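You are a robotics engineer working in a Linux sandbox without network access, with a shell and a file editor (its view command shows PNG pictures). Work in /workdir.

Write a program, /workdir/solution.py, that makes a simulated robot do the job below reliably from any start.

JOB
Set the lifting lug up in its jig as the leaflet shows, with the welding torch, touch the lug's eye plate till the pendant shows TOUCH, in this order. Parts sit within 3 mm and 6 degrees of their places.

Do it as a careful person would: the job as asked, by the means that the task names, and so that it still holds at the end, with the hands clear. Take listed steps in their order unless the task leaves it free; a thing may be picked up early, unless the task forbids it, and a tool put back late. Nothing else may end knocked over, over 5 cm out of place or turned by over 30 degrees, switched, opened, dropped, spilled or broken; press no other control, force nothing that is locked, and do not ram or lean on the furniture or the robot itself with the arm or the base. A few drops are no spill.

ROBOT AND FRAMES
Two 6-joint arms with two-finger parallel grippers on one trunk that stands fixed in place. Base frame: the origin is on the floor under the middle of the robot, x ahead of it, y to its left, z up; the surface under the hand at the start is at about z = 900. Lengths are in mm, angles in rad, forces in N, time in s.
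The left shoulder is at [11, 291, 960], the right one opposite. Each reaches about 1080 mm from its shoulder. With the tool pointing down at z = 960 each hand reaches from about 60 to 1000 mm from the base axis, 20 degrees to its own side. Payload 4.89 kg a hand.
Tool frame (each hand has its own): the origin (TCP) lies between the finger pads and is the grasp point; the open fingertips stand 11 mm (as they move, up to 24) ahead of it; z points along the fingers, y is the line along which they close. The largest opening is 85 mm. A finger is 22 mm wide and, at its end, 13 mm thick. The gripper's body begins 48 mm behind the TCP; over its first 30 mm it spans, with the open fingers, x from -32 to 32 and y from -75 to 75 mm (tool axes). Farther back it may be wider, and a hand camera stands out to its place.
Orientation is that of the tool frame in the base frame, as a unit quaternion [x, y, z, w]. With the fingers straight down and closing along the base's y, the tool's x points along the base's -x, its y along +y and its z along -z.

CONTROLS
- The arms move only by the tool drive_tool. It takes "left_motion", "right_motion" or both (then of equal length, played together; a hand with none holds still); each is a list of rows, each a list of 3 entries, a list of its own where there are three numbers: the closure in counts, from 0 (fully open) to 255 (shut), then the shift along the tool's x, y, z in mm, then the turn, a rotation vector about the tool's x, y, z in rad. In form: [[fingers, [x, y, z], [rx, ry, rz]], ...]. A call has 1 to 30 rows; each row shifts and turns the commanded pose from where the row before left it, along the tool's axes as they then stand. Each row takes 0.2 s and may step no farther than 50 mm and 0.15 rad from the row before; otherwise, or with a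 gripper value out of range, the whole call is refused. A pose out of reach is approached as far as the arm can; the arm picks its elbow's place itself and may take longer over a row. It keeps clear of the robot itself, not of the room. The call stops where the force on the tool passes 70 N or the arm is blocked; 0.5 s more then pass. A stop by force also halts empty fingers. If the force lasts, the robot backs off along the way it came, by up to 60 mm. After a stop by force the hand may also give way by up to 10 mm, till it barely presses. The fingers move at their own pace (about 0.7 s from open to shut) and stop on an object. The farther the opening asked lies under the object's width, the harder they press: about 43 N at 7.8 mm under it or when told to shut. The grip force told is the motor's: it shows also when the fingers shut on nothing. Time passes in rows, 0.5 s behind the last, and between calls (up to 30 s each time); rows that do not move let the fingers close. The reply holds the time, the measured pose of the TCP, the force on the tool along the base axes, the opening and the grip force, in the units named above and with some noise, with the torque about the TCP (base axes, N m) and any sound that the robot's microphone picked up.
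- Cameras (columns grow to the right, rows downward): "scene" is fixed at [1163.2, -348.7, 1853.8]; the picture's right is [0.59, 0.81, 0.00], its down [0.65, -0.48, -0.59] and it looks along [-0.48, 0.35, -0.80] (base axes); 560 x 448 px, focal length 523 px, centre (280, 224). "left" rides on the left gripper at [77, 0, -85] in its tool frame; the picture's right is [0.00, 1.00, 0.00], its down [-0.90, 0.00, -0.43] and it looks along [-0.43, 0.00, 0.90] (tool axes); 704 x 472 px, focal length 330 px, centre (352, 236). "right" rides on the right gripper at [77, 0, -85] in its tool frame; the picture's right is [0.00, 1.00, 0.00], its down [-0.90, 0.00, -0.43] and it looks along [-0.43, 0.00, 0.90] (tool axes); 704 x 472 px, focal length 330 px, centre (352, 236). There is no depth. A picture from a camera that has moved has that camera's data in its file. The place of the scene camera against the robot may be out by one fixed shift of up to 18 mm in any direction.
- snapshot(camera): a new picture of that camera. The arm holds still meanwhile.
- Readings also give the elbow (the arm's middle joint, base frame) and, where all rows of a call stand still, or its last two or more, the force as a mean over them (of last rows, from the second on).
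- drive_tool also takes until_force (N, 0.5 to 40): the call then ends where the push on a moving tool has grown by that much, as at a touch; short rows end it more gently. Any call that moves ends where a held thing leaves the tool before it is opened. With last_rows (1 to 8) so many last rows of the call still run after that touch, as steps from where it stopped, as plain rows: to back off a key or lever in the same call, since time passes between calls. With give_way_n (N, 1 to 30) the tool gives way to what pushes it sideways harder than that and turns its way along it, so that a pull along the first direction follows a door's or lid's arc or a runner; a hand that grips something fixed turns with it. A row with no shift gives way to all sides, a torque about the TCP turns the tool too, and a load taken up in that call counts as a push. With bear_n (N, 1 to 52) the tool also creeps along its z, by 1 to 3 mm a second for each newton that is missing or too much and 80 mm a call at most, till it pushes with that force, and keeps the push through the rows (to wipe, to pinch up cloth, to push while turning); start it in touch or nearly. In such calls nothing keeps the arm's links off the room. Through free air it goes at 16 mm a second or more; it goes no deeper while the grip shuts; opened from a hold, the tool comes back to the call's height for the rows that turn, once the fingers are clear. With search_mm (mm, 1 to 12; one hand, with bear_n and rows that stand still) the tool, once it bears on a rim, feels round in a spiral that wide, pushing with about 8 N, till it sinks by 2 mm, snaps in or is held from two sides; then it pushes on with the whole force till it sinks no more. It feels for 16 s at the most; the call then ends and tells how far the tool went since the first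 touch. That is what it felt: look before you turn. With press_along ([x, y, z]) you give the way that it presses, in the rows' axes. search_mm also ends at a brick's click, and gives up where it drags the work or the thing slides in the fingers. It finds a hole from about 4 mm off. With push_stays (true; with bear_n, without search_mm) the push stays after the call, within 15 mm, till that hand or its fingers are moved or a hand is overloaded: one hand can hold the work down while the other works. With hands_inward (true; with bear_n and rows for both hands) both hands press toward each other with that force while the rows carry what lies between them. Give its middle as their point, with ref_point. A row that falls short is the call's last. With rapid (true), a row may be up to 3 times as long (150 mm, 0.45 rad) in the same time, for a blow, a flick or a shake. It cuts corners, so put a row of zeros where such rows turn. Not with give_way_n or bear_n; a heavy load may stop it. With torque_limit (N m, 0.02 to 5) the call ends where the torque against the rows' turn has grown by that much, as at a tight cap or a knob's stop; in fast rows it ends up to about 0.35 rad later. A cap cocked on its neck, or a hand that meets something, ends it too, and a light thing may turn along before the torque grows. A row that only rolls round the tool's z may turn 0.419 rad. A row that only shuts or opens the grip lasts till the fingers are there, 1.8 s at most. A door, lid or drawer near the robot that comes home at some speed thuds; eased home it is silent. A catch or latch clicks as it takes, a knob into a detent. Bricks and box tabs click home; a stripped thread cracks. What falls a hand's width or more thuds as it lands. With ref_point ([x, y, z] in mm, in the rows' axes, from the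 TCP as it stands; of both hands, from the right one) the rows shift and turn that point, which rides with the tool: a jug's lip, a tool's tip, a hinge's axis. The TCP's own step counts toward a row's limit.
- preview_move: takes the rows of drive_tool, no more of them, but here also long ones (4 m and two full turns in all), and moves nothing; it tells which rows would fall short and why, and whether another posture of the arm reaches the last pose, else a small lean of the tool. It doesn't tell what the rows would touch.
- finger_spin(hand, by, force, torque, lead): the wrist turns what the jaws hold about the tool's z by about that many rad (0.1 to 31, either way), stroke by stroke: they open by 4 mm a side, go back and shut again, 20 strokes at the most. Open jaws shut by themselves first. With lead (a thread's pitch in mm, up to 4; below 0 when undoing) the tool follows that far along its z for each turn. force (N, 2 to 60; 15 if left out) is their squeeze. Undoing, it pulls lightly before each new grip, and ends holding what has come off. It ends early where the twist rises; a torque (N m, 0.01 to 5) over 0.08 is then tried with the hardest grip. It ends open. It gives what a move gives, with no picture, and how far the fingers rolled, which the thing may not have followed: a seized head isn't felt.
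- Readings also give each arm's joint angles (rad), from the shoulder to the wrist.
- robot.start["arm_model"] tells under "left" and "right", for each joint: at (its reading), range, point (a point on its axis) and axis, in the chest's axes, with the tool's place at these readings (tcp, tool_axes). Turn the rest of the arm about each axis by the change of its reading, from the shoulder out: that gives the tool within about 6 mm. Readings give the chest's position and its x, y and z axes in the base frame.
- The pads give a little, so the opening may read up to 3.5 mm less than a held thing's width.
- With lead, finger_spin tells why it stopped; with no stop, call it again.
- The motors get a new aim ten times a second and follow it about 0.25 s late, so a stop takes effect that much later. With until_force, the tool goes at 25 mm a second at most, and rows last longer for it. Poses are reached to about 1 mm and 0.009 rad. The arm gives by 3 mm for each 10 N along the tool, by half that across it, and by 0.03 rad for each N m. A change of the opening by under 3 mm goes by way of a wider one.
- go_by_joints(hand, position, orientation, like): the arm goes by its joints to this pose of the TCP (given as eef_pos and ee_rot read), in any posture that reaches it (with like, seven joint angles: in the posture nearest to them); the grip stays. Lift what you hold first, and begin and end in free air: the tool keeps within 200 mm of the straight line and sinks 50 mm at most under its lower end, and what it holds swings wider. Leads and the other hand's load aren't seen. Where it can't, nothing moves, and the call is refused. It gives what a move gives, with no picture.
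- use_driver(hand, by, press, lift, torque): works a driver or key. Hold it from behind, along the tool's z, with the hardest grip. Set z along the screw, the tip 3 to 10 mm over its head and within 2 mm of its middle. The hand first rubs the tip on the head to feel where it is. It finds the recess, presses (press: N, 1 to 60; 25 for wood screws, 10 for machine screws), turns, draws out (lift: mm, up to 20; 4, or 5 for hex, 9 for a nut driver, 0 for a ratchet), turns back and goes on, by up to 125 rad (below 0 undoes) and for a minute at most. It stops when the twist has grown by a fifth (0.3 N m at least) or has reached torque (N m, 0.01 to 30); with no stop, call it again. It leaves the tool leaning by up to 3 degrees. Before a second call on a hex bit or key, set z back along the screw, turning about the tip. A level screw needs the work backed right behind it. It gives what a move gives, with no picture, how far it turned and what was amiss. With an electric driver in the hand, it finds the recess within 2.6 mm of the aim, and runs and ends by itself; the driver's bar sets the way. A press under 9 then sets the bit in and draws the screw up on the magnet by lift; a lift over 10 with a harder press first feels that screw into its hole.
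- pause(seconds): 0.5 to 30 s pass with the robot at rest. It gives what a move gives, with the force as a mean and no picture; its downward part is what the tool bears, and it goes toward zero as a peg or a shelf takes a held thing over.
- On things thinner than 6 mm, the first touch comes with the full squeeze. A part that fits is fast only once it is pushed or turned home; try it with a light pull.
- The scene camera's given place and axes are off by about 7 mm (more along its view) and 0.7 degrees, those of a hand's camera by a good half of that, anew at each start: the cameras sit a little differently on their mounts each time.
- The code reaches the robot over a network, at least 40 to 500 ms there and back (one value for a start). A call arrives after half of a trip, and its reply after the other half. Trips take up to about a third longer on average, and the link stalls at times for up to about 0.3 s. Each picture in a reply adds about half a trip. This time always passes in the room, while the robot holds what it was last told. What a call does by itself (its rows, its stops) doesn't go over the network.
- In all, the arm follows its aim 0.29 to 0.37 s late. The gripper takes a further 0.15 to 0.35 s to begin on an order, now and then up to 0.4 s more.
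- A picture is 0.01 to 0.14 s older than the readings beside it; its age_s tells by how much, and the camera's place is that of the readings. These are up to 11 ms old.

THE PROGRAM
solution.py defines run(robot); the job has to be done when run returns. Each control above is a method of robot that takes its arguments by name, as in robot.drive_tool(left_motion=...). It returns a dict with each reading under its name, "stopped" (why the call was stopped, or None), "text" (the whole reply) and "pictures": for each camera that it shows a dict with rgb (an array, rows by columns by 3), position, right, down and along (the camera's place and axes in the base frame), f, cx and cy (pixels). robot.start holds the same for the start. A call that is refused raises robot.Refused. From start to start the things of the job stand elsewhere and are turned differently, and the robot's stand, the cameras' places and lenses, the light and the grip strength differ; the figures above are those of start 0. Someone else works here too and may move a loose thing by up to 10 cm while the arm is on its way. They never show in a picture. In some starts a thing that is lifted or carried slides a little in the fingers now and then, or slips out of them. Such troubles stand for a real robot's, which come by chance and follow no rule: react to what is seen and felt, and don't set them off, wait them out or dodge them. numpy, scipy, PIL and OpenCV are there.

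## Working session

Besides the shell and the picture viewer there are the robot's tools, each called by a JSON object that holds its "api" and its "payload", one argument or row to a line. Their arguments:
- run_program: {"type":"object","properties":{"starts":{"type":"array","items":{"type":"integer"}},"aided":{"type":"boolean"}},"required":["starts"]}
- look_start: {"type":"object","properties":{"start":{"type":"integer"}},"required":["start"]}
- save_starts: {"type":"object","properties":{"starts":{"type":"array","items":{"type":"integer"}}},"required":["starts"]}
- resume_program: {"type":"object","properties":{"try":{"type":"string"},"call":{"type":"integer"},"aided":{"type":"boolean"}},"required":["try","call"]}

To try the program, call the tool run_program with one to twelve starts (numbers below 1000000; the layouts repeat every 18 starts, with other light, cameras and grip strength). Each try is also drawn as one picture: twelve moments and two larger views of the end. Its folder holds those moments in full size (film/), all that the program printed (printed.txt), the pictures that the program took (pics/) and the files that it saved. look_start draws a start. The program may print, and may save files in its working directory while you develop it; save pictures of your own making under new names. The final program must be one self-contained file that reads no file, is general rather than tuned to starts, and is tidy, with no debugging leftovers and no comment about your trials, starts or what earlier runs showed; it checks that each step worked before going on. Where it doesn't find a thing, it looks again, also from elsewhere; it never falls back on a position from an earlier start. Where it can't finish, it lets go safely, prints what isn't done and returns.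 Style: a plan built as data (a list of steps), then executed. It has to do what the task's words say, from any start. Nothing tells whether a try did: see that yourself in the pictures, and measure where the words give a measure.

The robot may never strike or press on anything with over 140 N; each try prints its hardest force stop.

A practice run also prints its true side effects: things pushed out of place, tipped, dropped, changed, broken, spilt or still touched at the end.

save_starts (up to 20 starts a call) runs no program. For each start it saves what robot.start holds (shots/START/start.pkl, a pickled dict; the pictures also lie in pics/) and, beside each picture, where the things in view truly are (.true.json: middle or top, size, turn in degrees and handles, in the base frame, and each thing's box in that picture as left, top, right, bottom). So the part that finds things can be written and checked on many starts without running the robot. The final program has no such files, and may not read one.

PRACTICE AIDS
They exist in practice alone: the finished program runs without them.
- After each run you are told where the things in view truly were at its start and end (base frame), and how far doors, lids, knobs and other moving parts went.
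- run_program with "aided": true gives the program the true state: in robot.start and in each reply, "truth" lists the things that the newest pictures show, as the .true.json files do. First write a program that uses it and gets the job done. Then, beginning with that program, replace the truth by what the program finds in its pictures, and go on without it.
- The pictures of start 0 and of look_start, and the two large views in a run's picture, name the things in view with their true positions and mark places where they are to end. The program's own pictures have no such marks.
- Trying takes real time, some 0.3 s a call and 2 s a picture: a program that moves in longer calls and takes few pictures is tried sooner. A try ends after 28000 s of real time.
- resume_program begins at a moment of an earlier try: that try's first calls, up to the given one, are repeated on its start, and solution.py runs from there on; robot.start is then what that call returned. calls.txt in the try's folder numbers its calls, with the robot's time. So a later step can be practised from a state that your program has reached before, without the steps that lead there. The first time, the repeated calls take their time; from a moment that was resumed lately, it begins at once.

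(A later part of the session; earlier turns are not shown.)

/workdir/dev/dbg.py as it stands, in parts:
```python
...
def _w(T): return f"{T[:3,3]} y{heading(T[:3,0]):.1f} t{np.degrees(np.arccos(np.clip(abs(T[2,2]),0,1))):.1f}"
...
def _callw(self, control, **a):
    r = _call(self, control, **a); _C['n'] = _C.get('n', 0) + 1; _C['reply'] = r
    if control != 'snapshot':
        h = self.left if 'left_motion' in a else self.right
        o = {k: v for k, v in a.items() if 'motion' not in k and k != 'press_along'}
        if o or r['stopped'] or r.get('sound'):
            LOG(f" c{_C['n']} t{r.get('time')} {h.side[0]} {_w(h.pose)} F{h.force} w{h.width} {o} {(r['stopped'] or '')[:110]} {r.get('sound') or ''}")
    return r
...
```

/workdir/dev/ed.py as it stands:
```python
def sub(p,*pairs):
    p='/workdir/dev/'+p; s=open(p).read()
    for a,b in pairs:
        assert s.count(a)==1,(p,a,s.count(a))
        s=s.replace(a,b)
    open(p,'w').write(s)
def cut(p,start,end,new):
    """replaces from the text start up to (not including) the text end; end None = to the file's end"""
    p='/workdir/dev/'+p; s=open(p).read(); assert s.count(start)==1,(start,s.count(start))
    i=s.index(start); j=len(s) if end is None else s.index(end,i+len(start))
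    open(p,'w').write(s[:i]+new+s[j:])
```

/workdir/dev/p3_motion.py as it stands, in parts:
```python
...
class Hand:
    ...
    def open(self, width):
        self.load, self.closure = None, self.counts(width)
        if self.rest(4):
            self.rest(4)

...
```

{"api": "run_program", "payload": {
  "starts": [212,213,214,215,216,217,218,219,220,221,222,223]
}}

```text
start 212: the program ran to its end; ended at 698 s after 267 calls; force stops 0; side effects: none; picture: runs/032_start212/film.png
truly, at the start (base frame, mm): lug jig middle [552.0, 113.0, 946.0], turned 132.0 degrees; slotted pad middle [550.0, -124.0, 918.0], turned 41.0 degrees; eye plate middle [633.0, -205.0, 949.0], turned -90.0 degrees; gusset middle [633.0, -52.0, 929.0], turned 0.0 degrees; gusset middle [633.0, -112.0, 929.0], turned 0.0 degrees; locating pin middle [561.0, -215.0, 930.0], turned -90.0 degrees; welding torch middle [954.0, 188.0, 917.0], turned 118.0 degrees; leaflet middle [585.0, 455.0, 1033.0], turned -90.0 degrees; parts board middle [585.0, -150.0, 915.0], turned -90.0 degrees; steel base plate middle [741.0, 253.0, 905.0], turned -90.0 degrees
truly, at the end (base frame, mm): lug jig middle [552.0, 113.0, 946.0], turned 132.0 degrees; slotted pad middle [559.0, 119.0, 920.0], turned 132.0 degrees; eye plate middle [559.0, 119.0, 955.0], turned -48.0 degrees; gusset middle [570.0, 129.0, 936.0], turned 42.0 degrees; locating pin middle [541.0, 102.0, 972.0], turned 132.0 degrees; welding torch middle [953.0, 192.0, 917.0], turned 111.0 degrees; parts board middle [585.0, -150.0, 915.0], turned -90.0 degrees; clear button middle [733.0, -259.0, 963.0], slid to -0.0 (shut 0.0, open 2.0); arc enable button middle [732.0, -224.0, 961.0], slid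 to -0.0 (shut 0.0, open 2.0); gas test button middle [735.0, -294.0, 961.0], slid to -0.0 (shut 0.0, open 2.0)
truly, parts that move: arc enable button slides from 0 (shut) to 2 (open) mm: -0 at the start, -0 to -0 on the way, -0 at the end; voltage trim knob turns from -90 (shut) to 90 (open) degrees: -0 at the start, -0 to -0 on the way, -0 at the end; clear button slides from 0 (shut) to 2 (open) mm: -0 at the start, -0 to -0 on the way, -0 at the end; gas test button slides from 0 (shut) to 2 (open) mm: -0 at the start, -0 to -0 on the way, -0 at the end; pendant power switch turns from -12 (shut) to 12 (open) degrees: 12 at the start, 12 to 12 on the way, 12 at the end; wire jog button slides from 0 (shut) to 2 (open) mm: -0 at the start, -0 to -0 on the way, -0 at the end; jog direction switch turns from -12 (shut) to 12 (open) degrees: -12 at the start, -12 to -12 on the way, -12 at the end; emergency stop button slides from 0 (shut) to 5 (open) mm: 0 at the start, 0 to 0 on the way, 0 at the end
calls 267 pics 67 real 1503 cpu 162

start 213: the program ran to its end; ended at 1179 s after 475 calls; force stops 0; side effects: none; picture: runs/032_start213/film.png
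truly, at the start (base frame, mm): lug jig middle [437.0, 101.0, 946.0], turned 177.0 degrees; slotted pad middle [427.0, -94.0, 920.0], turned -90.0 degrees; eye plate middle [483.0, -205.0, 949.0], turned -90.0 degrees; gusset middle [483.0, -52.0, 929.0], turned 0.0 degrees; gusset middle [483.0, -112.0, 929.0], turned 0.0 degrees; locating pin middle [411.0, -215.0, 930.0], turned -90.0 degrees; welding torch middle [804.0, 188.0, 917.0], turned 118.0 degrees; upright steel tab middle [632.0, 245.0, 929.0], turned -90.0 degrees; steel base plate middle [591.0, 253.0, 905.0], turned -90.0 degrees; red welding magnet middle [680.0, 282.0, 943.0], turned 0.0 degrees; leaflet middle [435.0, 455.0, 1033.0], turned -90.0 degrees; arc enable button middle [582.0, -224.0, 961.0], slid to -0.0 (shut 0.0, open 2.0); short stop pin middle [579.0, 370.0, 910.0], turned -90.0 degrees; clear button middle [583.0, -259.0, 963.0], slid to -0.0 (shut 0.0, open 2.0); voltage trim knob middle [622.0, -214.0, 971.0], turned to -0.0 degrees (shut -90.0, open 90.0); parts board middle [435.0, -150.0, 915.0], turned -90.0 degrees
truly, at the end (base frame, mm): lug jig middle [437.0, 101.0, 946.0], turned 177.0 degrees; slotted pad middle [438.0, 111.0, 920.0], turned 177.0 degrees; eye plate middle [438.0, 111.0, 955.0], turned 177.0 degrees; gusset middle [439.0, 126.0, 936.0], turned 87.0 degrees; gusset middle [437.0, 95.0, 936.0], turned -93.0 degrees; locating pin middle [436.0, 87.0, 972.0], turned 177.0 degrees; welding torch middle [737.0, 178.0, 917.0], turned 98.0 degrees; upright steel tab middle [632.0, 245.0, 929.0], turned -90.0 degrees; red welding magnet middle [680.0, 282.0, 943.0], turned 0.0 degrees; steel base plate middle [591.0, 253.0, 905.0], turned -90.0 degrees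; torch trigger middle [747.0, 178.0, 917.0], turned to -0.0 degrees (shut 0.0, open 9.0); torch nozzle middle [625.0, 67.0, 917.0], turned 102.0 degrees; short stop pin middle [579.0, 370.0, 910.0], turned -90.0 degrees; leaflet middle [447.0, 461.0, 1033.0], turned -87.0 degrees; welding pliers middle [790.0, 530.0, 1007.0], turned -13.0 degrees; parts board middle [435.0, -150.0, 915.0], turned -90.0 degrees
truly, parts that move: arc enable button slides from 0 (shut) to 2 (open) mm: -0 at the start, -0 to -0 on the way, -0 at the end; clear button slides from 0 (shut) to 2 (open) mm: -0 at the start, -0 to -0 on the way, -0 at the end; voltage trim knob turns from -90 (shut) to 90 (open) degrees: -0 at the start, -0 to -0 on the way, -0 at the end; gas test button slides from 0 (shut) to 2 (open) mm: -0 at the start, -0 to -0 on the way, -0 at the end; wire jog button slides from 0 (shut) to 2 (open) mm: -0 at the start, -0 to -0 on the way, -0 at the end; pendant power switch turns from -12 (shut) to 12 (open) degrees: 12 at the start, 12 to 12 on the way, 12 at the end; jog direction switch turns from -12 (shut) to 12 (open) degrees: -12 at the start, -12 to -12 on the way, -12 at the end; emergency stop button slides from 0 (shut) to 5 (open) mm: 0 at the start, 0 to 0 on the way, 0 at the end
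trouble (touch the eye plate till the pendant shows TOUCH): the pendant did not show TOUCH
trouble (touch the eye plate till the pendant shows TOUCH): the pendant did not show TOUCH
trouble (touch the eye plate till the pendant shows TOUCH): the pendant did not show TOUCH
trouble (touch the eye plate till the pendant shows TOUCH): the pendant did not show TOUCH
trouble (touch the eye plate till the pendant shows TOUCH): the pendant did not show TOUCH
trouble (touch the eye plate till the pendant shows TOUCH): the pendant did not show TOUCH
not done: touch the eye plate till the pendant shows TOUCH; put the torch back; look the lug over and take the hands clear
calls 475 pics 126 real 2690 cpu 303

start 214: the program ran to its end; ended at 779 s after 297 calls; force stops 0; side effects: none; picture: runs/032_start214/film.png
truly, at the start (base frame, mm): lug jig middle [425.0, 4.0, 946.0], turned 88.0 degrees; slotted pad middle [352.0, -150.0, 918.0], turned -75.0 degrees; eye plate middle [483.0, -305.0, 949.0], turned -90.0 degrees; gusset middle [483.0, -152.0, 929.0], turned 0.0 degrees; gusset middle [483.0, -212.0, 929.0], turned 0.0 degrees; locating pin middle [411.0, -314.0, 930.0], turned -90.0 degrees; welding torch middle [804.0, 88.0, 917.0], turned 118.0 degrees; upright steel tab middle [632.0, 145.0, 929.0], turned -90.0 degrees; steel base plate middle [590.0, 153.0, 905.0], turned -90.0 degrees; arc enable button middle [582.0, -324.0, 961.0], slid to -0.0 (shut 0.0, open 2.0); clear button middle [583.0, -359.0, 963.0], slid to -0.0 (shut 0.0, open 2.0); voltage trim knob middle [622.0, -314.0, 971.0], turned to -0.0 degrees (shut -90.0, open 90.0); gas test button middle [585.0, -394.0, 961.0], slid to -0.0 (shut 0.0, open 2.0); red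 welding magnet middle [680.0, 182.0, 943.0], turned 0.0 degrees; leaflet middle [435.0, 355.0, 1033.0], turned -90.0 degrees; short stop pin middle [579.0, 270.0, 910.0], turned -90.0 degrees
truly, at the end (base frame, mm): lug jig middle [426.0, 5.0, 946.0], turned 87.0 degrees; slotted pad middle [435.0, 4.0, 920.0], turned 87.0 degrees; eye plate middle [435.0, 4.0, 955.0], turned 87.0 degrees; gusset middle [451.0, 4.0, 936.0], turned -3.0 degrees; gusset middle [420.0, 5.0, 936.0], turned 177.0 degrees; locating pin middle [412.0, 5.0, 972.0], turned 87.0 degrees; welding torch middle [803.0, 91.0, 917.0], turned 113.0 degrees; parts board middle [435.0, -250.0, 915.0], turned -90.0 degrees; arc enable button middle [582.0, -324.0, 961.0], slid to -0.0 (shut 0.0, open 2.0); clear button middle [583.0, -359.0, 963.0], slid to -0.0 (shut 0.0, open 2.0); voltage trim knob middle [622.0, -314.0, 971.0], turned to -0.0 degrees (shut -90.0, open 90.0); gas test button middle [585.0, -394.0, 961.0], slid to -0.0 (shut 0.0, open 2.0); wire jog button middle [586.0, -429.0, 961.0], slid to -0.0 (shut 0.0, open 2.0); pendant power switch middle [662.0, -314.0, 964.0], turned to 12.0 degrees (shut -12.0, open 12.0); control pendant middle [631.0, -375.0, 933.0], turned -88.0 degrees; jog direction switch middle [627.0, -430.0, 964.0], turned to -12.0 degrees (shut -12.0, open 12.0)
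truly, parts that move: arc enable button slides from 0 (shut) to 2 (open) mm: -0 at the start, -0 to -0 on the way, -0 at the end; clear button slides from 0 (shut) to 2 (open) mm: -0 at the start, -0 to -0 on the way, -0 at the end; voltage trim knob turns from -90 (shut) to 90 (open) degrees: -0 at the start, -0 to -0 on the way, -0 at the end; gas test button slides from 0 (shut) to 2 (open) mm: -0 at the start, -0 to -0 on the way, -0 at the end; wire jog button slides from 0 (shut) to 2 (open) mm: -0 at the start, -0 to -0 on the way, -0 at the end; pendant power switch turns from -12 (shut) to 12 (open) degrees: 12 at the start, 12 to 12 on the way, 12 at the end; jog direction switch turns from -12 (shut) to 12 (open) degrees: -12 at the start, -12 to -12 on the way, -12 at the end; emergency stop button slides from 0 (shut) to 5 (open) mm: 0 at the start, 0 to 0 on the way, 0 at the end
trouble (put the torch back): the right hand did not catch hold
calls 297 pics 69 real 1629 cpu 177

start 215: the program ran to its end; ended at 992 s after 331 calls; force stops 0; side effects: none; picture: runs/032_start215/film.png
truly, at the start (base frame, mm): lug jig middle [501.0, 117.0, 946.0], turned -105.0 degrees; slotted pad middle [457.0, -118.0, 918.0], turned -111.0 degrees; eye plate middle [583.0, -205.0, 949.0], turned -90.0 degrees; gusset middle [583.0, -52.0, 929.0], turned 0.0 degrees; gusset middle [583.0, -112.0, 929.0], turned 0.0 degrees; locating pin middle [511.0, -215.0, 930.0], turned -90.0 degrees; welding torch middle [904.0, 188.0, 917.0], turned 118.0 degrees; leaflet middle [535.0, 455.0, 1033.0], turned -90.0 degrees; steel base plate middle [691.0, 253.0, 905.0], turned -90.0 degrees; short stop pin middle [679.0, 370.0, 910.0],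 turned -90.0 degrees; upright steel tab middle [732.0, 245.0, 929.0], turned -90.0 degrees; parts board middle [535.0, -150.0, 915.0], turned -90.0 degrees; red welding magnet middle [780.0, 282.0, 943.0], turned 0.0 degrees; arc enable button middle [682.0, -224.0, 961.0], slid to -0.0 (shut 0.0, open 2.0); clear button middle [683.0, -259.0, 963.0], slid to -0.0 (shut 0.0, open 2.0); gas test button middle [685.0, -294.0, 961.0], slid to -0.0 (shut 0.0, open 2.0)
truly, at the end (base frame, mm): lug jig middle [501.0, 117.0, 946.0], turned -105.0 degrees; slotted pad middle [491.0, 120.0, 920.0], turned -105.0 degrees; eye plate middle [491.0, 120.0, 955.0], turned -105.0 degrees; gusset middle [506.0, 116.0, 936.0], turned -15.0 degrees; locating pin middle [513.0, 114.0, 972.0], turned -105.0 degrees; welding torch middle [905.0, 190.0, 917.0], turned 115.0 degrees; upright steel tab middle [732.0, 245.0, 929.0], turned -90.0 degrees; red welding magnet middle [780.0, 282.0, 943.0], turned 0.0 degrees; torch nozzle middle [830.0, 52.0, 917.0], turned 115.0 degrees; steel base plate middle [691.0, 253.0, 905.0], turned -90.0 degrees; torch trigger middle [915.0, 193.0, 917.0], turned to -0.0 degrees (shut 0.0, open 9.0); short stop pin middle [679.0, 370.0, 910.0], turned -90.0 degrees; pendant power switch middle [762.0, -214.0, 964.0], turned to 12.0 degrees (shut -12.0, open 12.0); voltage trim knob middle [722.0, -214.0, 971.0], turned to -0.0 degrees (shut -90.0, open 90.0); leaflet middle [535.0, 455.0, 1033.0], turned -90.0 degrees; arc enable button middle [682.0, -224.0, 961.0], slid to -0.0 (shut 0.0, open 2.0)
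truly, parts that move: arc enable button slides from 0 (shut) to 2 (open) mm: -0 at the start, -0 to -0 on the way, -0 at the end; clear button slides from 0 (shut) to 2 (open) mm: -0 at the start, -0 to -0 on the way, -0 at the end; gas test button slides from 0 (shut) to 2 (open) mm: -0 at the start, -0 to -0 on the way, -0 at the end; voltage trim knob turns from -90 (shut) to 90 (open) degrees: -0 at the start, -0 to -0 on the way, -0 at the end; wire jog button slides from 0 (shut) to 2 (open) mm: -0 at the start, -0 to -0 on the way, -0 at the end; jog direction switch turns from -12 (shut) to 12 (open) degrees: -12 at the start, -12 to -12 on the way, -12 at the end; pendant power switch turns from -12 (shut) to 12 (open) degrees: 12 at the start, 12 to 12 on the way, 12 at the end; emergency stop button slides from 0 (shut) to 5 (open) mm: 0 at the start, 0 to 0 on the way, 0 at the end
trouble (stand a gusset on the other side): the thing slipped out of the fingers
trouble (put the torch back): there is no place for the left hand to wait
trouble (put the torch back): there is no free way for the left arm
trouble (put the torch back): there is no free way for the left arm
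trouble (put the torch back): there is no free way for the left arm
trouble (put the torch back): there is no free way for the left arm
trouble (put the torch back): there is no free way for the left arm
not done: put the torch back; look the lug over and take the hands clear
calls 331 pics 76 real 1996 cpu 277

start 216: the program ran to its end; ended at 1272 s after 467 calls; force stops 0; side effects: none; picture: runs/032_start216/film.png
truly, at the start (base frame, mm): lug jig middle [435.0, 15.0, 946.0], turned -90.0 degrees; slotted pad middle [390.0, -227.0, 918.0], turned -76.0 degrees; eye plate middle [483.0, -305.0, 949.0], turned -90.0 degrees; gusset middle [483.0, -152.0, 929.0], turned 0.0 degrees; gusset middle [483.0, -212.0, 929.0], turned 0.0 degrees; locating pin middle [411.0, -315.0, 930.0], turned -90.0 degrees; welding torch middle [804.0, 88.0, 917.0], turned 118.0 degrees; arc enable button middle [582.0, -324.0, 961.0], slid to -0.0 (shut 0.0, open 2.0); voltage trim knob middle [622.0, -314.0, 971.0], turned to -0.0 degrees (shut -90.0, open 90.0); clear button middle [583.0, -359.0, 963.0], slid to -0.0 (shut 0.0, open 2.0); gas test button middle [585.0, -394.0, 961.0], slid to -0.0 (shut 0.0, open 2.0); pendant power switch middle [662.0, -314.0, 964.0], turned to 12.0 degrees (shut -12.0, open 12.0); parts board middle [435.0, -250.0, 915.0], turned -90.0 degrees; wire jog button middle [586.0, -429.0, 961.0], slid to -0.0 (shut 0.0, open 2.0); control pendant middle [631.0, -375.0, 933.0], turned -88.0 degrees; jog direction switch middle [627.0, -431.0, 964.0], turned to -12.0 degrees (shut -12.0, open 12.0)
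truly, at the end (base frame, mm): lug jig middle [435.0, 15.0, 946.0], turned -90.0 degrees; slotted pad middle [425.0, 15.0, 920.0], turned 90.0 degrees; eye plate middle [425.0, 15.0, 955.0], turned -90.0 degrees; gusset middle [410.0, 14.0, 936.0], turned -180.0 degrees; gusset middle [440.0, 15.0, 936.0], turned 0.0 degrees; locating pin middle [450.0, 15.0, 972.0], turned -90.0 degrees; welding torch middle [805.0, 91.0, 917.0], turned 114.0 degrees; parts board middle [435.0, -251.0, 915.0], turned -90.0 degrees; arc enable button middle [582.0, -324.0, 961.0], slid to -0.0 (shut 0.0, open 2.0); clear button middle [583.0, -359.0, 963.0], slid to -0.0 (shut 0.0, open 2.0); voltage trim knob middle [622.0, -314.0, 971.0], turned to -0.0 degrees (shut -90.0, open 90.0); gas test button middle [585.0, -394.0, 961.0], slid to -0.0 (shut 0.0, open 2.0); wire jog button middle [586.0, -429.0, 961.0], slid to -0.0 (shut 0.0, open 2.0); pendant power switch middle [662.0, -314.0, 964.0], turned to 12.0 degrees (shut -12.0, open 12.0); control pendant middle [631.0, -375.0, 933.0], turned -88.0 degrees; jog direction switch middle [627.0, -431.0, 964.0], turned to -12.0 degrees (shut -12.0, open 12.0)
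truly, parts that move: arc enable button slides from 0 (shut) to 2 (open) mm: -0 at the start, -0 to -0 on the way, -0 at the end; voltage trim knob turns from -90 (shut) to 90 (open) degrees: -0 at the start, -0 to -0 on the way, -0 at the end; clear button slides from 0 (shut) to 2 (open) mm: -0 at the start, -0 to -0 on the way, -0 at the end; gas test button slides from 0 (shut) to 2 (open) mm: -0 at the start, -0 to -0 on the way, -0 at the end; pendant power switch turns from -12 (shut) to 12 (open) degrees: 12 at the start, 12 to 12 on the way, 12 at the end; wire jog button slides from 0 (shut) to 2 (open) mm: -0 at the start, -0 to -0 on the way, -0 at the end; jog direction switch turns from -12 (shut) to 12 (open) degrees: -12 at the start, -12 to -12 on the way, -12 at the end; emergency stop button slides from 0 (shut) to 5 (open) mm: 0 at the start, 0 to 0 on the way, 0 at the end
trouble (set the pad on the dowels): the thing slipped out of the fingers
trouble (stand a gusset on the other side): the thing slipped out of the fingers
trouble (stand a gusset on the other side): the thing slipped out of the fingers
trouble (stand a gusset on the other side): the thing slipped out of the fingers
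trouble (stand a gusset on the other side): the thing slipped out of the fingers
trouble (stand a gusset on the other side): the right hand did not catch hold
trouble (put the torch back): the right hand did not catch hold
calls 467 pics 108 real 2487 cpu 329

start 217: the program ran to its end; ended at 975 s after 357 calls; force stops 0; side effects: none; picture: runs/032_start217/film.png
truly, at the start (base frame, mm): lug jig middle [585.0, 115.0, 946.0], turned -90.0 degrees; slotted pad middle [538.0, -36.0, 917.0], turned 65.0 degrees; eye plate middle [633.0, -205.0, 949.0], turned -90.0 degrees; gusset middle [633.0, -52.0, 929.0], turned 0.0 degrees; gusset middle [633.0, -112.0, 929.0], turned 0.0 degrees; locating pin middle [561.0, -215.0, 930.0], turned -90.0 degrees; welding torch middle [954.0, 188.0, 917.0], turned 118.0 degrees; parts board middle [585.0, -150.0, 915.0], turned -90.0 degrees; clear button middle [733.0, -259.0, 963.0], slid to -0.0 (shut 0.0, open 2.0); arc enable button middle [732.0, -224.0, 961.0], slid to -0.0 (shut 0.0, open 2.0); gas test button middle [735.0, -294.0, 961.0], slid to -0.0 (shut 0.0, open 2.0); wire jog button middle [736.0, -329.0, 961.0], slid to -0.0 (shut 0.0, open 2.0); voltage trim knob middle [772.0, -214.0, 971.0], turned to -0.0 degrees (shut -90.0, open 90.0); jog direction switch middle [777.0, -331.0, 964.0], turned to -12.0 degrees (shut -12.0, open 12.0); control pendant middle [781.0, -275.0, 933.0], turned -88.0 degrees; pendant power switch middle [812.0, -214.0, 964.0], turned to 12.0 degrees (shut -12.0, open 12.0)
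truly, at the end (base frame, mm): lug jig middle [585.0, 115.0, 946.0], turned -90.0 degrees; slotted pad middle [575.0, 115.0, 920.0], turned 90.0 degrees; eye plate middle [575.0, 115.0, 955.0], turned 90.0 degrees; gusset middle [560.0, 115.0, 936.0], turned 180.0 degrees; gusset middle [590.0, 115.0, 936.0], turned 0.0 degrees; locating pin middle [599.0, 115.0, 972.0], turned -90.0 degrees; welding torch middle [954.0, 191.0, 917.0], turned 113.0 degrees; parts board middle [585.0, -150.0, 915.0], turned -90.0 degrees; clear button middle [733.0, -259.0, 963.0], slid to -0.0 (shut 0.0, open 2.0); arc enable button middle [732.0, -224.0, 961.0], slid to -0.0 (shut 0.0, open 2.0); gas test button middle [735.0, -294.0, 961.0], slid to -0.0 (shut 0.0, open 2.0)
truly, parts that move: clear button slides from 0 (shut) to 2 (open) mm: -0 at the start, -0 to -0 on the way, -0 at the end; arc enable button slides from 0 (shut) to 2 (open) mm: -0 at the start, -0 to -0 on the way, -0 at the end; gas test button slides from 0 (shut) to 2 (open) mm: -0 at the start, -0 to -0 on the way, -0 at the end; wire jog button slides from 0 (shut) to 2 (open) mm: -0 at the start, -0 to -0 on the way, -0 at the end; voltage trim knob turns from -90 (shut) to 90 (open) degrees: -0 at the start, -0 to -0 on the way, -0 at the end; jog direction switch turns from -12 (shut) to 12 (open) degrees: -12 at the start, -12 to -12 on the way, -12 at the end; pendant power switch turns from -12 (shut) to 12 (open) degrees: 12 at the start, 12 to 12 on the way, 12 at the end; emergency stop button slides from 0 (shut) to 5 (open) mm: 0 at the start, 0 to 0 on the way, 0 at the end
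trouble (stand a gusset between the eye plate and the post): the thing slipped out of the fingers
trouble (stand a gusset on the other side): the thing slipped out of the fingers
trouble (stand a gusset on the other side): the thing slipped out of the fingers
calls 357 pics 90 real 2007 cpu 299

start 218: the program ran to its end; ended at 1326 s after 292 calls; force stops 0; side effects: none; picture: runs/032_start218/film.png
truly, at the start (base frame, mm): lug jig middle [585.0, 15.0, 946.0], turned -90.0 degrees; slotted pad middle [514.0, -153.0, 920.0], turned 179.0 degrees; eye plate middle [633.0, -305.0, 949.0], turned -90.0 degrees; gusset middle [633.0, -152.0, 929.0], turned 0.0 degrees; gusset middle [633.0, -212.0, 929.0], turned 0.0 degrees; locating pin middle [561.0, -314.0, 930.0], turned -90.0 degrees; welding torch middle [954.0, 88.0, 917.0], turned 118.0 degrees; leaflet middle [585.0, 355.0, 1033.0], turned -90.0 degrees; parts board middle [585.0, -250.0, 915.0], turned -90.0 degrees; arc enable button middle [732.0, -324.0, 961.0], slid to -0.0 (shut 0.0, open 2.0); clear button middle [733.0, -359.0, 963.0], slid to -0.0 (shut 0.0, open 2.0); short stop pin middle [729.0, 270.0, 910.0], turned -90.0 degrees; steel base plate middle [740.0, 153.0, 905.0], turned -90.0 degrees; gas test button middle [735.0, -394.0, 961.0], slid to -0.0 (shut 0.0, open 2.0); voltage trim knob middle [772.0, -314.0, 971.0], turned to -0.0 degrees (shut -90.0, open 90.0); upright steel tab middle [782.0, 145.0, 929.0], turned -90.0 degrees
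truly, at the end (base frame, mm): lug jig middle [585.0, 15.0, 946.0], turned -90.0 degrees; slotted pad middle [575.0, 15.0, 920.0], turned 90.0 degrees; eye plate middle [575.0, 15.0, 955.0], turned -90.0 degrees; gusset middle [547.0, -90.0, 902.0], turned -160.0 degrees; gusset middle [590.0, 15.0, 936.0], turned 0.0 degrees; locating pin middle [561.0, -315.0, 930.0], turned -90.0 degrees; welding torch middle [954.0, 88.0, 917.0], turned 118.0 degrees; torch nozzle middle [887.0, -53.0, 917.0], turned 118.0 degrees; torch trigger middle [964.0, 91.0, 917.0], turned to -0.0 degrees (shut 0.0, open 9.0); pendant power switch middle [812.0, -314.0, 964.0], turned to 12.0 degrees (shut -12.0, open 12.0); upright steel tab middle [782.0, 145.0, 929.0], turned -90.0 degrees; red welding magnet middle [830.0, 182.0, 943.0], turned 0.0 degrees; voltage trim knob middle [772.0, -314.0, 971.0], turned to -0.0 degrees (shut -90.0, open 90.0); steel base plate middle [740.0, 153.0, 905.0], turned -90.0 degrees; black pointer cone middle [1303.0, -133.0, 928.0], turned -90.0 degrees; control pendant middle [781.0, -375.0, 933.0], turned -88.0 degrees
truly, parts that move: arc enable button slides from 0 (shut) to 2 (open) mm: -0 at the start, -0 to -0 on the way, -0 at the end; clear button slides from 0 (shut) to 2 (open) mm: -0 at the start, -0 to -0 on the way, -0 at the end; gas test button slides from 0 (shut) to 2 (open) mm: -0 at the start, -0 to -0 on the way, -0 at the end; voltage trim knob turns from -90 (shut) to 90 (open) degrees: -0 at the start, -0 to -0 on the way, -0 at the end; wire jog button slides from 0 (shut) to 2 (open) mm: -0 at the start, -0 to -0 on the way, -0 at the end; pendant power switch turns from -12 (shut) to 12 (open) degrees: 12 at the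 start, 12 to 12 on the way, 12 at the end; jog direction switch turns from -12 (shut) to 12 (open) degrees: -12 at the start, -12 to -12 on the way, -12 at the end; torch trigger turns from 0 (shut) to 9 (open) degrees: -0 at the start, -0 to -0 on the way, -0 at the end
trouble (stand a gusset on the other side): the thing slipped out of the fingers
trouble (stand a gusset on the other side): the outer gusset lies so that it cannot be taken
trouble (stand a gusset on the other side): the outer gusset lies so that it cannot be taken
trouble (stand a gusset on the other side): the outer gusset lies so that it cannot be taken
trouble (stand a gusset on the other side): the outer gusset lies so that it cannot be taken
trouble (stand a gusset on the other side): the outer gusset was not found
not done: stand a gusset on the other side; push the pin through the eye plate and the post; take the torch; touch the eye plate till the pendant shows TOUCH; put the torch back; look the lug over and take the hands clear
calls 292 pics 102 real 2705 cpu 729

start 219: the program ran to its end; ended at 857 s after 288 calls; force stops 0; side effects: none; picture: runs/032_start219/film.png
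truly, at the start (base frame, mm): lug jig middle [535.0, 115.0, 946.0], turned -90.0 degrees; slotted pad middle [456.0, -146.0, 912.0], turned -179.0 degrees; eye plate middle [583.0, -205.0, 949.0], turned -90.0 degrees; gusset middle [583.0, -52.0, 929.0], turned 0.0 degrees; gusset middle [583.0, -112.0, 929.0], turned 0.0 degrees; locating pin middle [511.0, -214.0, 930.0], turned -90.0 degrees; welding torch middle [904.0, 188.0, 917.0], turned 118.0 degrees; steel base plate middle [690.0, 253.0, 905.0], turned -90.0 degrees; upright steel tab middle [732.0, 245.0, 929.0], turned -90.0 degrees; leaflet middle [535.0, 455.0, 1033.0], turned -90.0 degrees; parts board middle [535.0, -150.0, 915.0], turned -90.0 degrees; red welding magnet middle [780.0, 282.0, 943.0], turned 0.0 degrees; short stop pin middle [679.0, 370.0, 910.0], turned -90.0 degrees; arc enable button middle [682.0, -224.0, 961.0], slid to -0.0 (shut 0.0, open 2.0); clear button middle [683.0, -259.0, 963.0], slid to -0.0 (shut 0.0, open 2.0); gas test button middle [685.0, -294.0, 961.0], slid to -0.0 (shut 0.0, open 2.0)
truly, at the end (base frame, mm): lug jig middle [537.0, 115.0, 946.0], turned -90.0 degrees; slotted pad middle [527.0, 115.0, 920.0], turned -90.0 degrees; eye plate middle [527.0, 115.0, 955.0], turned -90.0 degrees; gusset middle [512.0, 115.0, 936.0], turned -180.0 degrees; gusset middle [542.0, 115.0, 936.0], turned 0.0 degrees; locating pin middle [550.0, 115.0, 972.0], turned -90.0 degrees; welding torch middle [904.0, 191.0, 917.0], turned 114.0 degrees; parts board middle [535.0, -149.0, 915.0], turned -90.0 degrees; clear button middle [683.0, -259.0, 963.0], slid to -0.0 (shut 0.0, open 2.0); arc enable button middle [682.0, -224.0, 961.0], slid to -0.0 (shut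 0.0, open 2.0); gas test button middle [685.0, -294.0, 961.0], slid to -0.0 (shut 0.0, open 2.0); wire jog button middle [686.0, -329.0, 961.0], slid to -0.0 (shut 0.0, open 2.0); voltage trim knob middle [722.0, -214.0, 971.0], turned to -0.0 degrees (shut -90.0, open 90.0); leaflet middle [535.0, 455.0, 1033.0], turned -90.0 degrees; jog direction switch middle [727.0, -330.0, 964.0], turned to -12.0 degrees (shut -12.0, open 12.0)
truly, parts that move: arc enable button slides from 0 (shut) to 2 (open) mm: -0 at the start, -0 to -0 on the way, -0 at the end; clear button slides from 0 (shut) to 2 (open) mm: -0 at the start, -0 to -0 on the way, -0 at the end; gas test button slides from 0 (shut) to 2 (open) mm: -0 at the start, -0 to -0 on the way, -0 at the end; voltage trim knob turns from -90 (shut) to 90 (open) degrees: -0 at the start, -0 to -0 on the way, -0 at the end; wire jog button slides from 0 (shut) to 2 (open) mm: -0 at the start, -0 to -0 on the way, -0 at the end; pendant power switch turns from -12 (shut) to 12 (open) degrees: 12 at the start, 12 to 12 on the way, 12 at the end; jog direction switch turns from -12 (shut) to 12 (open) degrees: -12 at the start, -12 to -12 on the way, -12 at the end; emergency stop button slides from 0 (shut) to 5 (open) mm: 0 at the start, 0 to 0 on the way, 0 at the end
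calls 288 pics 64 real 1617 cpu 156

start 220: the program ran to its end; ended at 908 s after 344 calls; force stops 0; side effects: none; picture: runs/032_start220/film.png
truly, at the start (base frame, mm): lug jig middle [485.0, 65.0, 946.0], turned -90.0 degrees; slotted pad middle [439.0, -164.0, 920.0], turned 48.0 degrees; eye plate middle [550.0, -262.0, 949.0], turned -86.0 degrees; gusset middle [540.0, -110.0, 929.0], turned 4.0 degrees; gusset middle [544.0, -169.0, 929.0], turned 4.0 degrees; locating pin middle [479.0, -276.0, 930.0], turned -86.0 degrees; welding torch middle [854.0, 138.0, 917.0], turned 118.0 degrees; parts board middle [498.0, -211.0, 915.0], turned -86.0 degrees; arc enable button middle [632.0, -274.0, 961.0], slid to -0.0 (shut 0.0, open 2.0); leaflet middle [485.0, 405.0, 1033.0], turned -90.0 degrees; clear button middle [633.0, -309.0, 963.0], slid to -0.0 (shut 0.0, open 2.0); voltage trim knob middle [672.0, -264.0, 971.0], turned to -0.0 degrees (shut -90.0, open 90.0); steel base plate middle [641.0, 203.0, 905.0], turned -90.0 degrees; upright steel tab middle [682.0, 195.0, 929.0], turned -90.0 degrees; pendant power switch middle [712.0, -264.0, 964.0], turned to 12.0 degrees (shut -12.0, open 12.0); short stop pin middle [629.0, 320.0, 910.0], turned -90.0 degrees
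truly, at the end (base frame, mm): lug jig middle [485.0, 65.0, 946.0], turned -90.0 degrees; slotted pad middle [475.0, 64.0, 920.0], turned -90.0 degrees; eye plate middle [476.0, 64.0, 955.0], turned -90.0 degrees; gusset middle [460.0, 64.0, 936.0], turned 180.0 degrees; gusset middle [491.0, 64.0, 936.0], turned 0.0 degrees; locating pin middle [500.0, 65.0, 972.0], turned -90.0 degrees; welding torch middle [853.0, 140.0, 917.0], turned 113.0 degrees; parts board middle [498.0, -210.0, 915.0], turned -86.0 degrees; arc enable button middle [632.0, -274.0, 961.0], slid to -0.0 (shut 0.0, open 2.0); clear button middle [633.0, -309.0, 963.0], slid to -0.0 (shut 0.0, open 2.0); gas test button middle [635.0, -344.0, 961.0], slid to -0.0 (shut 0.0, open 2.0); voltage trim knob middle [672.0, -264.0, 971.0], turned to -0.0 degrees (shut -90.0, open 90.0); wire jog button middle [636.0, -379.0, 961.0], slid to -0.0 (shut 0.0, open 2.0); jog direction switch middle [677.0, -381.0, 964.0], turned to -12.0 degrees (shut -12.0, open 12.0); pendant power switch middle [712.0, -264.0, 964.0], turned to 12.0 degrees (shut -12.0, open 12.0); control pendant middle [681.0, -325.0, 933.0], turned -88.0 degrees
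truly, parts that move: arc enable button slides from 0 (shut) to 2 (open) mm: -0 at the start, -0 to -0 on the way, -0 at the end; clear button slides from 0 (shut) to 2 (open) mm: -0 at the start, -0 to -0 on the way, -0 at the end; voltage trim knob turns from -90 (shut) to 90 (open) degrees: -0 at the start, -0 to -0 on the way, -0 at the end; pendant power switch turns from -12 (shut) to 12 (open) degrees: 12 at the start, 12 to 12 on the way, 12 at the end; jog direction switch turns from -12 (shut) to 12 (open) degrees: -12 at the start, -12 to -12 on the way, -12 at the end; emergency stop button slides from 0 (shut) to 5 (open) mm: 0 at the start, 0 to 0 on the way, 0 at the end; gas test button slides from 0 (shut) to 2 (open) mm: -0 at the start, -0 to -0 on the way, -0 at the end; wire jog button slides from 0 (shut) to 2 (open) mm: -0 at the start, -0 to -0 on the way, -0 at the end
trouble (stand a gusset between the eye plate and the post): the thing slipped out of the fingers
calls 344 pics 82 real 1832 cpu 238

start 221: the program ran to its end; ended at 681 s after 262 calls; force stops 0; side effects: none; picture: runs/032_start221/film.png
truly, at the start (base frame, mm): lug jig middle [585.0, 65.0, 946.0], turned -90.0 degrees; slotted pad middle [523.0, -143.0, 920.0], turned 137.0 degrees; eye plate middle [633.0, -255.0, 949.0], turned -90.0 degrees; gusset middle [633.0, -102.0, 929.0], turned 0.0 degrees; gusset middle [633.0, -162.0, 929.0], turned 0.0 degrees; locating pin middle [561.0, -265.0, 930.0], turned -90.0 degrees; welding torch middle [954.0, 138.0, 917.0], turned 118.0 degrees; leaflet middle [585.0, 405.0, 1033.0], turned -90.0 degrees; short stop pin middle [729.0, 320.0, 910.0], turned -90.0 degrees; steel base plate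 middle [741.0, 203.0, 905.0], turned -90.0 degrees; parts board middle [585.0, -200.0, 915.0], turned -90.0 degrees; upright steel tab middle [782.0, 195.0, 929.0], turned -90.0 degrees; arc enable button middle [732.0, -274.0, 961.0], slid to -0.0 (shut 0.0, open 2.0); clear button middle [733.0, -309.0, 963.0], slid to -0.0 (shut 0.0, open 2.0); gas test button middle [735.0, -344.0, 961.0], slid to -0.0 (shut 0.0, open 2.0); red welding magnet middle [830.0, 232.0, 943.0], turned 0.0 degrees
truly, at the end (base frame, mm): lug jig middle [585.0, 65.0, 946.0], turned -90.0 degrees; slotted pad middle [575.0, 65.0, 920.0], turned -90.0 degrees; eye plate middle [575.0, 65.0, 955.0], turned -90.0 degrees; gusset middle [590.0, 65.0, 936.0], turned 0.0 degrees; locating pin middle [599.0, 65.0, 972.0], turned -90.0 degrees; welding torch middle [956.0, 141.0, 917.0], turned 114.0 degrees; upright steel tab middle [782.0, 195.0, 929.0], turned -90.0 degrees; red welding magnet middle [830.0, 232.0, 943.0], turned 0.0 degrees; steel base plate middle [741.0, 203.0, 905.0], turned -90.0 degrees; torch nozzle middle [878.0, 5.0, 917.0], turned 114.0 degrees; torch trigger middle [965.0, 143.0, 917.0], turned to -0.0 degrees (shut 0.0, open 9.0); short stop pin middle [729.0, 320.0, 910.0], turned -90.0 degrees; pendant power switch middle [812.0, -264.0, 964.0], turned to 12.0 degrees (shut -12.0, open 12.0); leaflet middle [585.0, 405.0, 1033.0], turned -90.0 degrees; voltage trim knob middle [772.0, -264.0, 971.0], turned to -0.0 degrees (shut -90.0, open 90.0); welding pliers middle [940.0, 480.0, 1007.0], turned -13.0 degrees
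truly, parts that move: arc enable button slides from 0 (shut) to 2 (open) mm: -0 at the start, -0 to -0 on the way, -0 at the end; clear button slides from 0 (shut) to 2 (open) mm: -0 at the start, -0 to -0 on the way, -0 at the end; gas test button slides from 0 (shut) to 2 (open) mm: -0 at the start, -0 to -0 on the way, -0 at the end; wire jog button slides from 0 (shut) to 2 (open) mm: -0 at the start, -0 to -0 on the way, -0 at the end; voltage trim knob turns from -90 (shut) to 90 (open) degrees: -0 at the start, -0 to -0 on the way, -0 at the end; jog direction switch turns from -12 (shut) to 12 (open) degrees: -12 at the start, -12 to -12 on the way, -12 at the end; pendant power switch turns from -12 (shut) to 12 (open) degrees: 12 at the start, 12 to 12 on the way, 12 at the end; emergency stop button slides from 0 (shut) to 5 (open) mm: 0 at the start, 0 to 0 on the way, 0 at the end
trouble (put the torch back): there is no place for the left hand to wait
trouble (put the torch back): there is no free way for the left arm
trouble (put the torch back): there is no free way for the left arm
trouble (put the torch back): there is no free way for the left arm
trouble (put the torch back): there is no free way for the left arm
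trouble (put the torch back): there is no free way for the left arm
not done: put the torch back; look the lug over and take the hands clear
calls 262 pics 60 real 1425 cpu 166

start 222: the program ran to its end; ended at 690 s after 262 calls; force stops 0; side effects: torch trigger is still touched; picture: runs/032_start222/film.png
truly, at the start (base frame, mm): lug jig middle [545.0, 154.0, 946.0], turned 117.0 degrees; slotted pad middle [472.0, -17.0, 920.0], turned 92.0 degrees; eye plate middle [583.0, -155.0, 949.0], turned -90.0 degrees; gusset middle [583.0, -2.0, 929.0], turned 0.0 degrees; gusset middle [583.0, -62.0, 929.0], turned 0.0 degrees; locating pin middle [511.0, -165.0, 930.0], turned -90.0 degrees; welding torch middle [904.0, 238.0, 917.0], turned 118.0 degrees; parts board middle [535.0, -100.0, 915.0], turned -90.0 degrees; arc enable button middle [682.0, -174.0, 961.0], slid to -0.0 (shut 0.0, open 2.0); clear button middle [683.0, -209.0, 963.0], slid to -0.0 (shut 0.0, open 2.0); voltage trim knob middle [722.0, -164.0, 971.0], turned to -0.0 degrees (shut -90.0, open 90.0); gas test button middle [685.0, -244.0, 961.0], slid to -0.0 (shut 0.0, open 2.0); wire jog button middle [686.0, -279.0, 961.0], slid to -0.0 (shut 0.0, open 2.0); pendant power switch middle [762.0, -164.0, 964.0], turned to 12.0 degrees (shut -12.0, open 12.0); control pendant middle [731.0, -225.0, 933.0], turned -88.0 degrees; jog direction switch middle [727.0, -281.0, 964.0], turned to -12.0 degrees (shut -12.0, open 12.0)
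truly, at the end (base frame, mm): lug jig middle [545.0, 154.0, 946.0], turned 117.0 degrees; slotted pad middle [554.0, 159.0, 920.0], turned 117.0 degrees; eye plate middle [554.0, 159.0, 955.0], turned 117.0 degrees; gusset middle [567.0, 166.0, 936.0], turned 27.0 degrees; gusset middle [540.0, 152.0, 936.0], turned -153.0 degrees; locating pin middle [533.0, 148.0, 972.0], turned 117.0 degrees; welding torch middle [660.0, 207.0, 1111.0], turned 72.0 degrees; torch trigger middle [668.0, 203.0, 1108.0], turned to -0.0 degrees (shut 0.0, open 9.0); torch nozzle middle [514.0, 155.0, 1135.0], turned 72.0 degrees; upright steel tab middle [732.0, 295.0, 929.0], turned -90.0 degrees; red welding magnet middle [780.0, 332.0, 943.0], turned 0.0 degrees; steel base plate middle [691.0, 303.0, 905.0], turned -90.0 degrees; short stop pin middle [679.0, 420.0, 910.0], turned -90.0 degrees; leaflet middle [535.0, 505.0, 1033.0], turned -90.0 degrees; parts board middle [535.0, -100.0, 915.0], turned -90.0 degrees; voltage trim knob middle [722.0, -164.0, 971.0], turned to -0.0 degrees (shut -90.0, open 90.0)
truly, parts that move: arc enable button slides from 0 (shut) to 2 (open) mm: -0 at the start, -0 to -0 on the way, -0 at the end; clear button slides from 0 (shut) to 2 (open) mm: -0 at the start, -0 to -0 on the way, -0 at the end; voltage trim knob turns from -90 (shut) to 90 (open) degrees: -0 at the start, -0 to -0 on the way, -0 at the end; gas test button slides from 0 (shut) to 2 (open) mm: -0 at the start, -0 to -0 on the way, -0 at the end; wire jog button slides from 0 (shut) to 2 (open) mm: -0 at the start, -0 to -0 on the way, -0 at the end; pendant power switch turns from -12 (shut) to 12 (open) degrees: 12 at the start, 12 to 12 on the way, 12 at the end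; jog direction switch turns from -12 (shut) to 12 (open) degrees: -12 at the start, -12 to -12 on the way, -12 at the end; emergency stop button slides from 0 (shut) to 5 (open) mm: 0 at the start, 0 to 0 on the way, 0 at the end
trouble (put the torch back): the right hand did not catch hold
trouble (put the torch back): there is no free way for the right arm
trouble (put the torch back): there is no free way for the right arm
trouble (put the torch back): there is no free way for the right arm
trouble (put the torch back): there is no free way for the right arm
trouble (put the torch back): there is no free way for the right arm
not done: put the torch back; look the lug over and take the hands clear
calls 262 pics 60 real 1450 cpu 178

start 223: the program ran to its end; ended at 1292 s after 450 calls; force stops 0; side effects: none; picture: runs/032_start223/film.png
truly, at the start (base frame, mm): lug jig middle [467.0, 39.0, 946.0], turned 165.0 degrees; slotted pad middle [410.0, -163.0, 920.0], turned -43.0 degrees; eye plate middle [533.0, -305.0, 949.0], turned -90.0 degrees; gusset middle [533.0, -152.0, 929.0], turned 0.0 degrees; gusset middle [533.0, -212.0, 929.0], turned 0.0 degrees; locating pin middle [461.0, -315.0, 930.0], turned -90.0 degrees; welding torch middle [854.0, 88.0, 917.0], turned 118.0 degrees; clear button middle [633.0, -359.0, 963.0], slid to -0.0 (shut 0.0, open 2.0); arc enable button middle [632.0, -324.0, 961.0], slid to -0.0 (shut 0.0, open 2.0); gas test button middle [635.0, -394.0, 961.0], slid to -0.0 (shut 0.0, open 2.0); wire jog button middle [636.0, -429.0, 961.0], slid to -0.0 (shut 0.0, open 2.0); voltage trim knob middle [672.0, -314.0, 971.0], turned to -0.0 degrees (shut -90.0, open 90.0); jog direction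 switch middle [677.0, -431.0, 964.0], turned to -12.0 degrees (shut -12.0, open 12.0); parts board middle [485.0, -250.0, 915.0], turned -90.0 degrees; emergency stop button middle [712.0, -429.0, 979.0], slid to 0.0 (shut 0.0, open 5.0); control pendant middle [681.0, -375.0, 933.0], turned -88.0 degrees
truly, at the end (base frame, mm): lug jig middle [467.0, 39.0, 946.0], turned 165.0 degrees; slotted pad middle [470.0, 49.0, 920.0], turned 165.0 degrees; eye plate middle [470.0, 49.0, 955.0], turned 165.0 degrees; gusset middle [474.0, 63.0, 936.0], turned 75.0 degrees; locating pin middle [464.0, 27.0, 972.0], turned 165.0 degrees; welding torch middle [853.0, 91.0, 917.0], turned 113.0 degrees; parts board middle [485.0, -250.0, 915.0], turned -90.0 degrees; arc enable button middle [632.0, -324.0, 961.0], slid to -0.0 (shut 0.0, open 2.0); clear button middle [633.0, -359.0, 963.0], slid to -0.0 (shut 0.0, open 2.0); voltage trim knob middle [672.0, -314.0, 971.0], turned to -0.0 degrees (shut -90.0, open 90.0); gas test button middle [635.0, -394.0, 961.0], slid to -0.0 (shut 0.0, open 2.0); pendant power switch middle [712.0, -314.0, 964.0], turned to 12.0 degrees (shut -12.0, open 12.0); control pendant middle [681.0, -375.0, 933.0], turned -88.0 degrees; jog direction switch middle [677.0, -431.0, 964.0], turned to -12.0 degrees (shut -12.0, open 12.0); leaflet middle [485.0, 355.0, 1033.0], turned -90.0 degrees
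truly, parts that move: clear button slides from 0 (shut) to 2 (open) mm: -0 at the start, -0 to -0 on the way, -0 at the end; arc enable button slides from 0 (shut) to 2 (open) mm: -0 at the start, -0 to -0 on the way, -0 at the end; gas test button slides from 0 (shut) to 2 (open) mm: -0 at the start, -0 to -0 on the way, -0 at the end; wire jog button slides from 0 (shut) to 2 (open) mm: -0 at the start, -0 to -0 on the way, -0 at the end; voltage trim knob turns from -90 (shut) to 90 (open) degrees: -0 at the start, -0 to -0 on the way, -0 at the end; jog direction switch turns from -12 (shut) to 12 (open) degrees: -12 at the start, -12 to -12 on the way, -12 at the end; emergency stop button slides from 0 (shut) to 5 (open) mm: 0 at the start, 0 to 0 on the way, 0 at the end; pendant power switch turns from -12 (shut) to 12 (open) degrees: 12 at the start, 12 to 12 on the way, 12 at the end
trouble (stand a gusset between the eye plate and the post): the thing slipped out of the fingers
trouble (stand a gusset between the eye plate and the post): the thing slipped out of the fingers
trouble (stand a gusset between the eye plate and the post): the inner gusset is no longer where it was
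calls 450 pics 114 real 2623 cpu 417
```

```bash
cd /workdir
python3 - <<'E'
exec(open('dev/ed.py').read())
sub('dbg.py',("    if control != 'snapshot':\n","    if control != 'snapshot':\n        _C['last'] = f\"c{_C['n']} t{r.get('time')} {_w(self.right.pose)} w{self.right.width} rows {len(a.get('right_motion', []))}\"\n"))
E
for s in 215 216 217 218 220 223; do echo "== $s"; grep -B3 "slipped out" runs/032_start$s/log.txt | grep -v "^--\|^## trouble" | cut -c1-210 | sed 's/stopped in row/row/; s/(right hand): //' ; done | cut -c1-170
```

```text
== 215
  fit GUSSET v[27] 0.71 d[ 0.   0.1  0.   0.   0.  -0.1] -> [583.6 -52.2 917.2] y-0.1 t0.6
 c122 t329.1 r [592.8 -51.9 952.9] y-179.9 t0.3 F[ 0.7 -0.3 -0.2] w19.4 {'until_force': 5}  
  shut: w4.8 F[ 0.6  0.2 -0.6]
== 216
 c26 t89.7 r [ 379.8 -195.9  942.3] y-75.6 t6.4 F[-0.2  0.2  0. ] w66.0 {'until_force': 5}  
  shut: w56.2 F[-1.2  1.2 -0.3]
 c31 t99.7 r [ 379.1 -196.1  999.5] y-75.1 t6.6 F[-0.2  0.1  1. ] w0.2 {} row 5 the held thing left the tool; the commanded pose is now the measured one 
 c156 t422.2 r [ 494.9 -152.1  951.4] y179.8 t0.4 F[-0.1  0.9  0.7] w19.4 {'until_force': 5}  
  shut: w4.8 F[-0.1 -0.7  0.2]
 c163 t434.6 r [ 494.5 -152.  1006.9] y179.8 t1.2 F[-0.3  0.6  0.3] w0.1 {} row 5 the held thing left the tool; the commanded pose is now the measured one 
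  fit GUSSET v[37] 0.74 d[-0.1 -0.  -0.  -0.   0.  -0.1] -> [ 484.3 -152.6  916.9] y-0.3 t0.6
 c173 t459.9 r [ 494.5 -152.4  952.9] y179.8 t0.4 F[0.4 0.6 0.1] w20.2 {'until_force': 5}  
  shut: w4.8 F[ 0.5 -0.5  0.7]
 c189 t495.5 r [ 493.4 -152.8  950.7] y179.7 t0.8 F[0.2 0.3 0.2] w20.1 {'until_force': 5}  
  shut: w4.8 F[-0.4  0.8 -0.3]
 c195 t506.5 r [ 493.3 -153.  1008.8] y-179.8 t0.8 F[-0.1 -1.4 -0.2] w0.0 {} row 5 the held thing left the tool; the commanded pose is now the measured one 
 c218 t600.5 r [ 489.1 -105.4  931.9] y-97.2 t27.8 F[ 0.3 -0.7  0.7] w34.7 {'until_force': 5}  
  shut: w23.1 F[-0.6  0.2 -0.4]
 c222 t608.6 r [ 489.  -107.   989.6] y-97.4 t28.3 F[ 1.  -0.6  0.1] w0.0 {} row 5 the held thing left the tool; the commanded pose is now the measured one 
== 217
 c87 t226.9 r [ 643.5 -111.6  952.1] y-179.7 t0.6 F[-0.1 -0.7  0. ] w20.5 {'until_force': 5}  
  shut: w4.8 F[ 0.6  0.2 -0.4]
 c94 t238.3 r [ 642.7 -112.8 1009.5] y-179.7 t0.7 F[ 0.   0.4 -0.1] w0.0 {} row 4 the held thing left the tool; the commanded pose is now the measured one 
 c138 t331.7 r [642.9 -52.1 952.6] y-179.9 t0.4 F[ 0.   0.2 -0.1] w20.5 {'until_force': 5}  
  shut: w4.6 F[ 0.4 -0.2 -0.3]
 c142 t338.8 r [642.8 -52.1 968.8] y-179.9 t0.4 F[-0.2  0.4 -0.4] w0.3 {} row 6 the held thing left the tool; the commanded pose is now the measured one 
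  fit GUSSET v[39] 0.74 d[ 0.2  0.2 -0.   0.   0.   0. ] -> [615.  -52.  918.9] y-16.5 t88.4
 c166 t450.0 r [588.5 -53.3 940. ] y-179.7 t38.2 F[ 0.3 -0.6  0. ] w17.1 {'until_force': 5}  
  shut: w5.0 F[-0.2 -0.2  0.1]
== 218
 c128 t369.8 r [ 642.  -151.7  952.3] y-179.7 t0.4 F[0.6 1.1 0.3] w20.0 {'until_force': 5}  
  shut: w4.9 F[0.2 0.1 0.4]
 c133 t385.3 r [ 547.8    7.2 1050.6] y-6.5 t0.5 F[-0.9 -0.1 -0.7] w0.3 {} row 28 the held thing left the tool; the commanded pose is now the measured one 
== 220
  fit GUSSET v[21] 0.71 d[ 0.  -0.4 -0.  -0.1  0.  -0.4] -> [ 543.5 -169.6  917. ] y3.4 t0.5
 c92 t242.7 r [ 552.8 -169.1  952.9] y-176.2 t0.4 F[-0.1  0.  -0.6] w19.8 {'until_force': 5}  
  shut: w4.8 F[-0.7  0.2 -0.3]
== 223
  settle: [ 0.2  0.1  1.  -0.  -0.1 -0. ]
 c91 t239.6 r [ 543.7 -212.3  953.2] y-180.0 t0.1 F[-0.2 -0.1 -0.3] w20.6 {'until_force': 5}  
  shut: w4.6 F[ 0.   0.3 -0.2]
 c119 t348.1 r [ 487.5 -211.8  940.2] y177.4 t39.3 F[ 0.1 -1.   0. ] w17.1 {'until_force': 5}  
  shut: w5.0 F[ 0.3 -0.5  0.2]
 c123 t356.0 r [ 489.1 -210.8  997.4] y177.4 t39.3 F[ 0.2  0.2 -0.2] w0.0 {} row 5 the held thing left the tool; the commanded pose is now the measured one 
```

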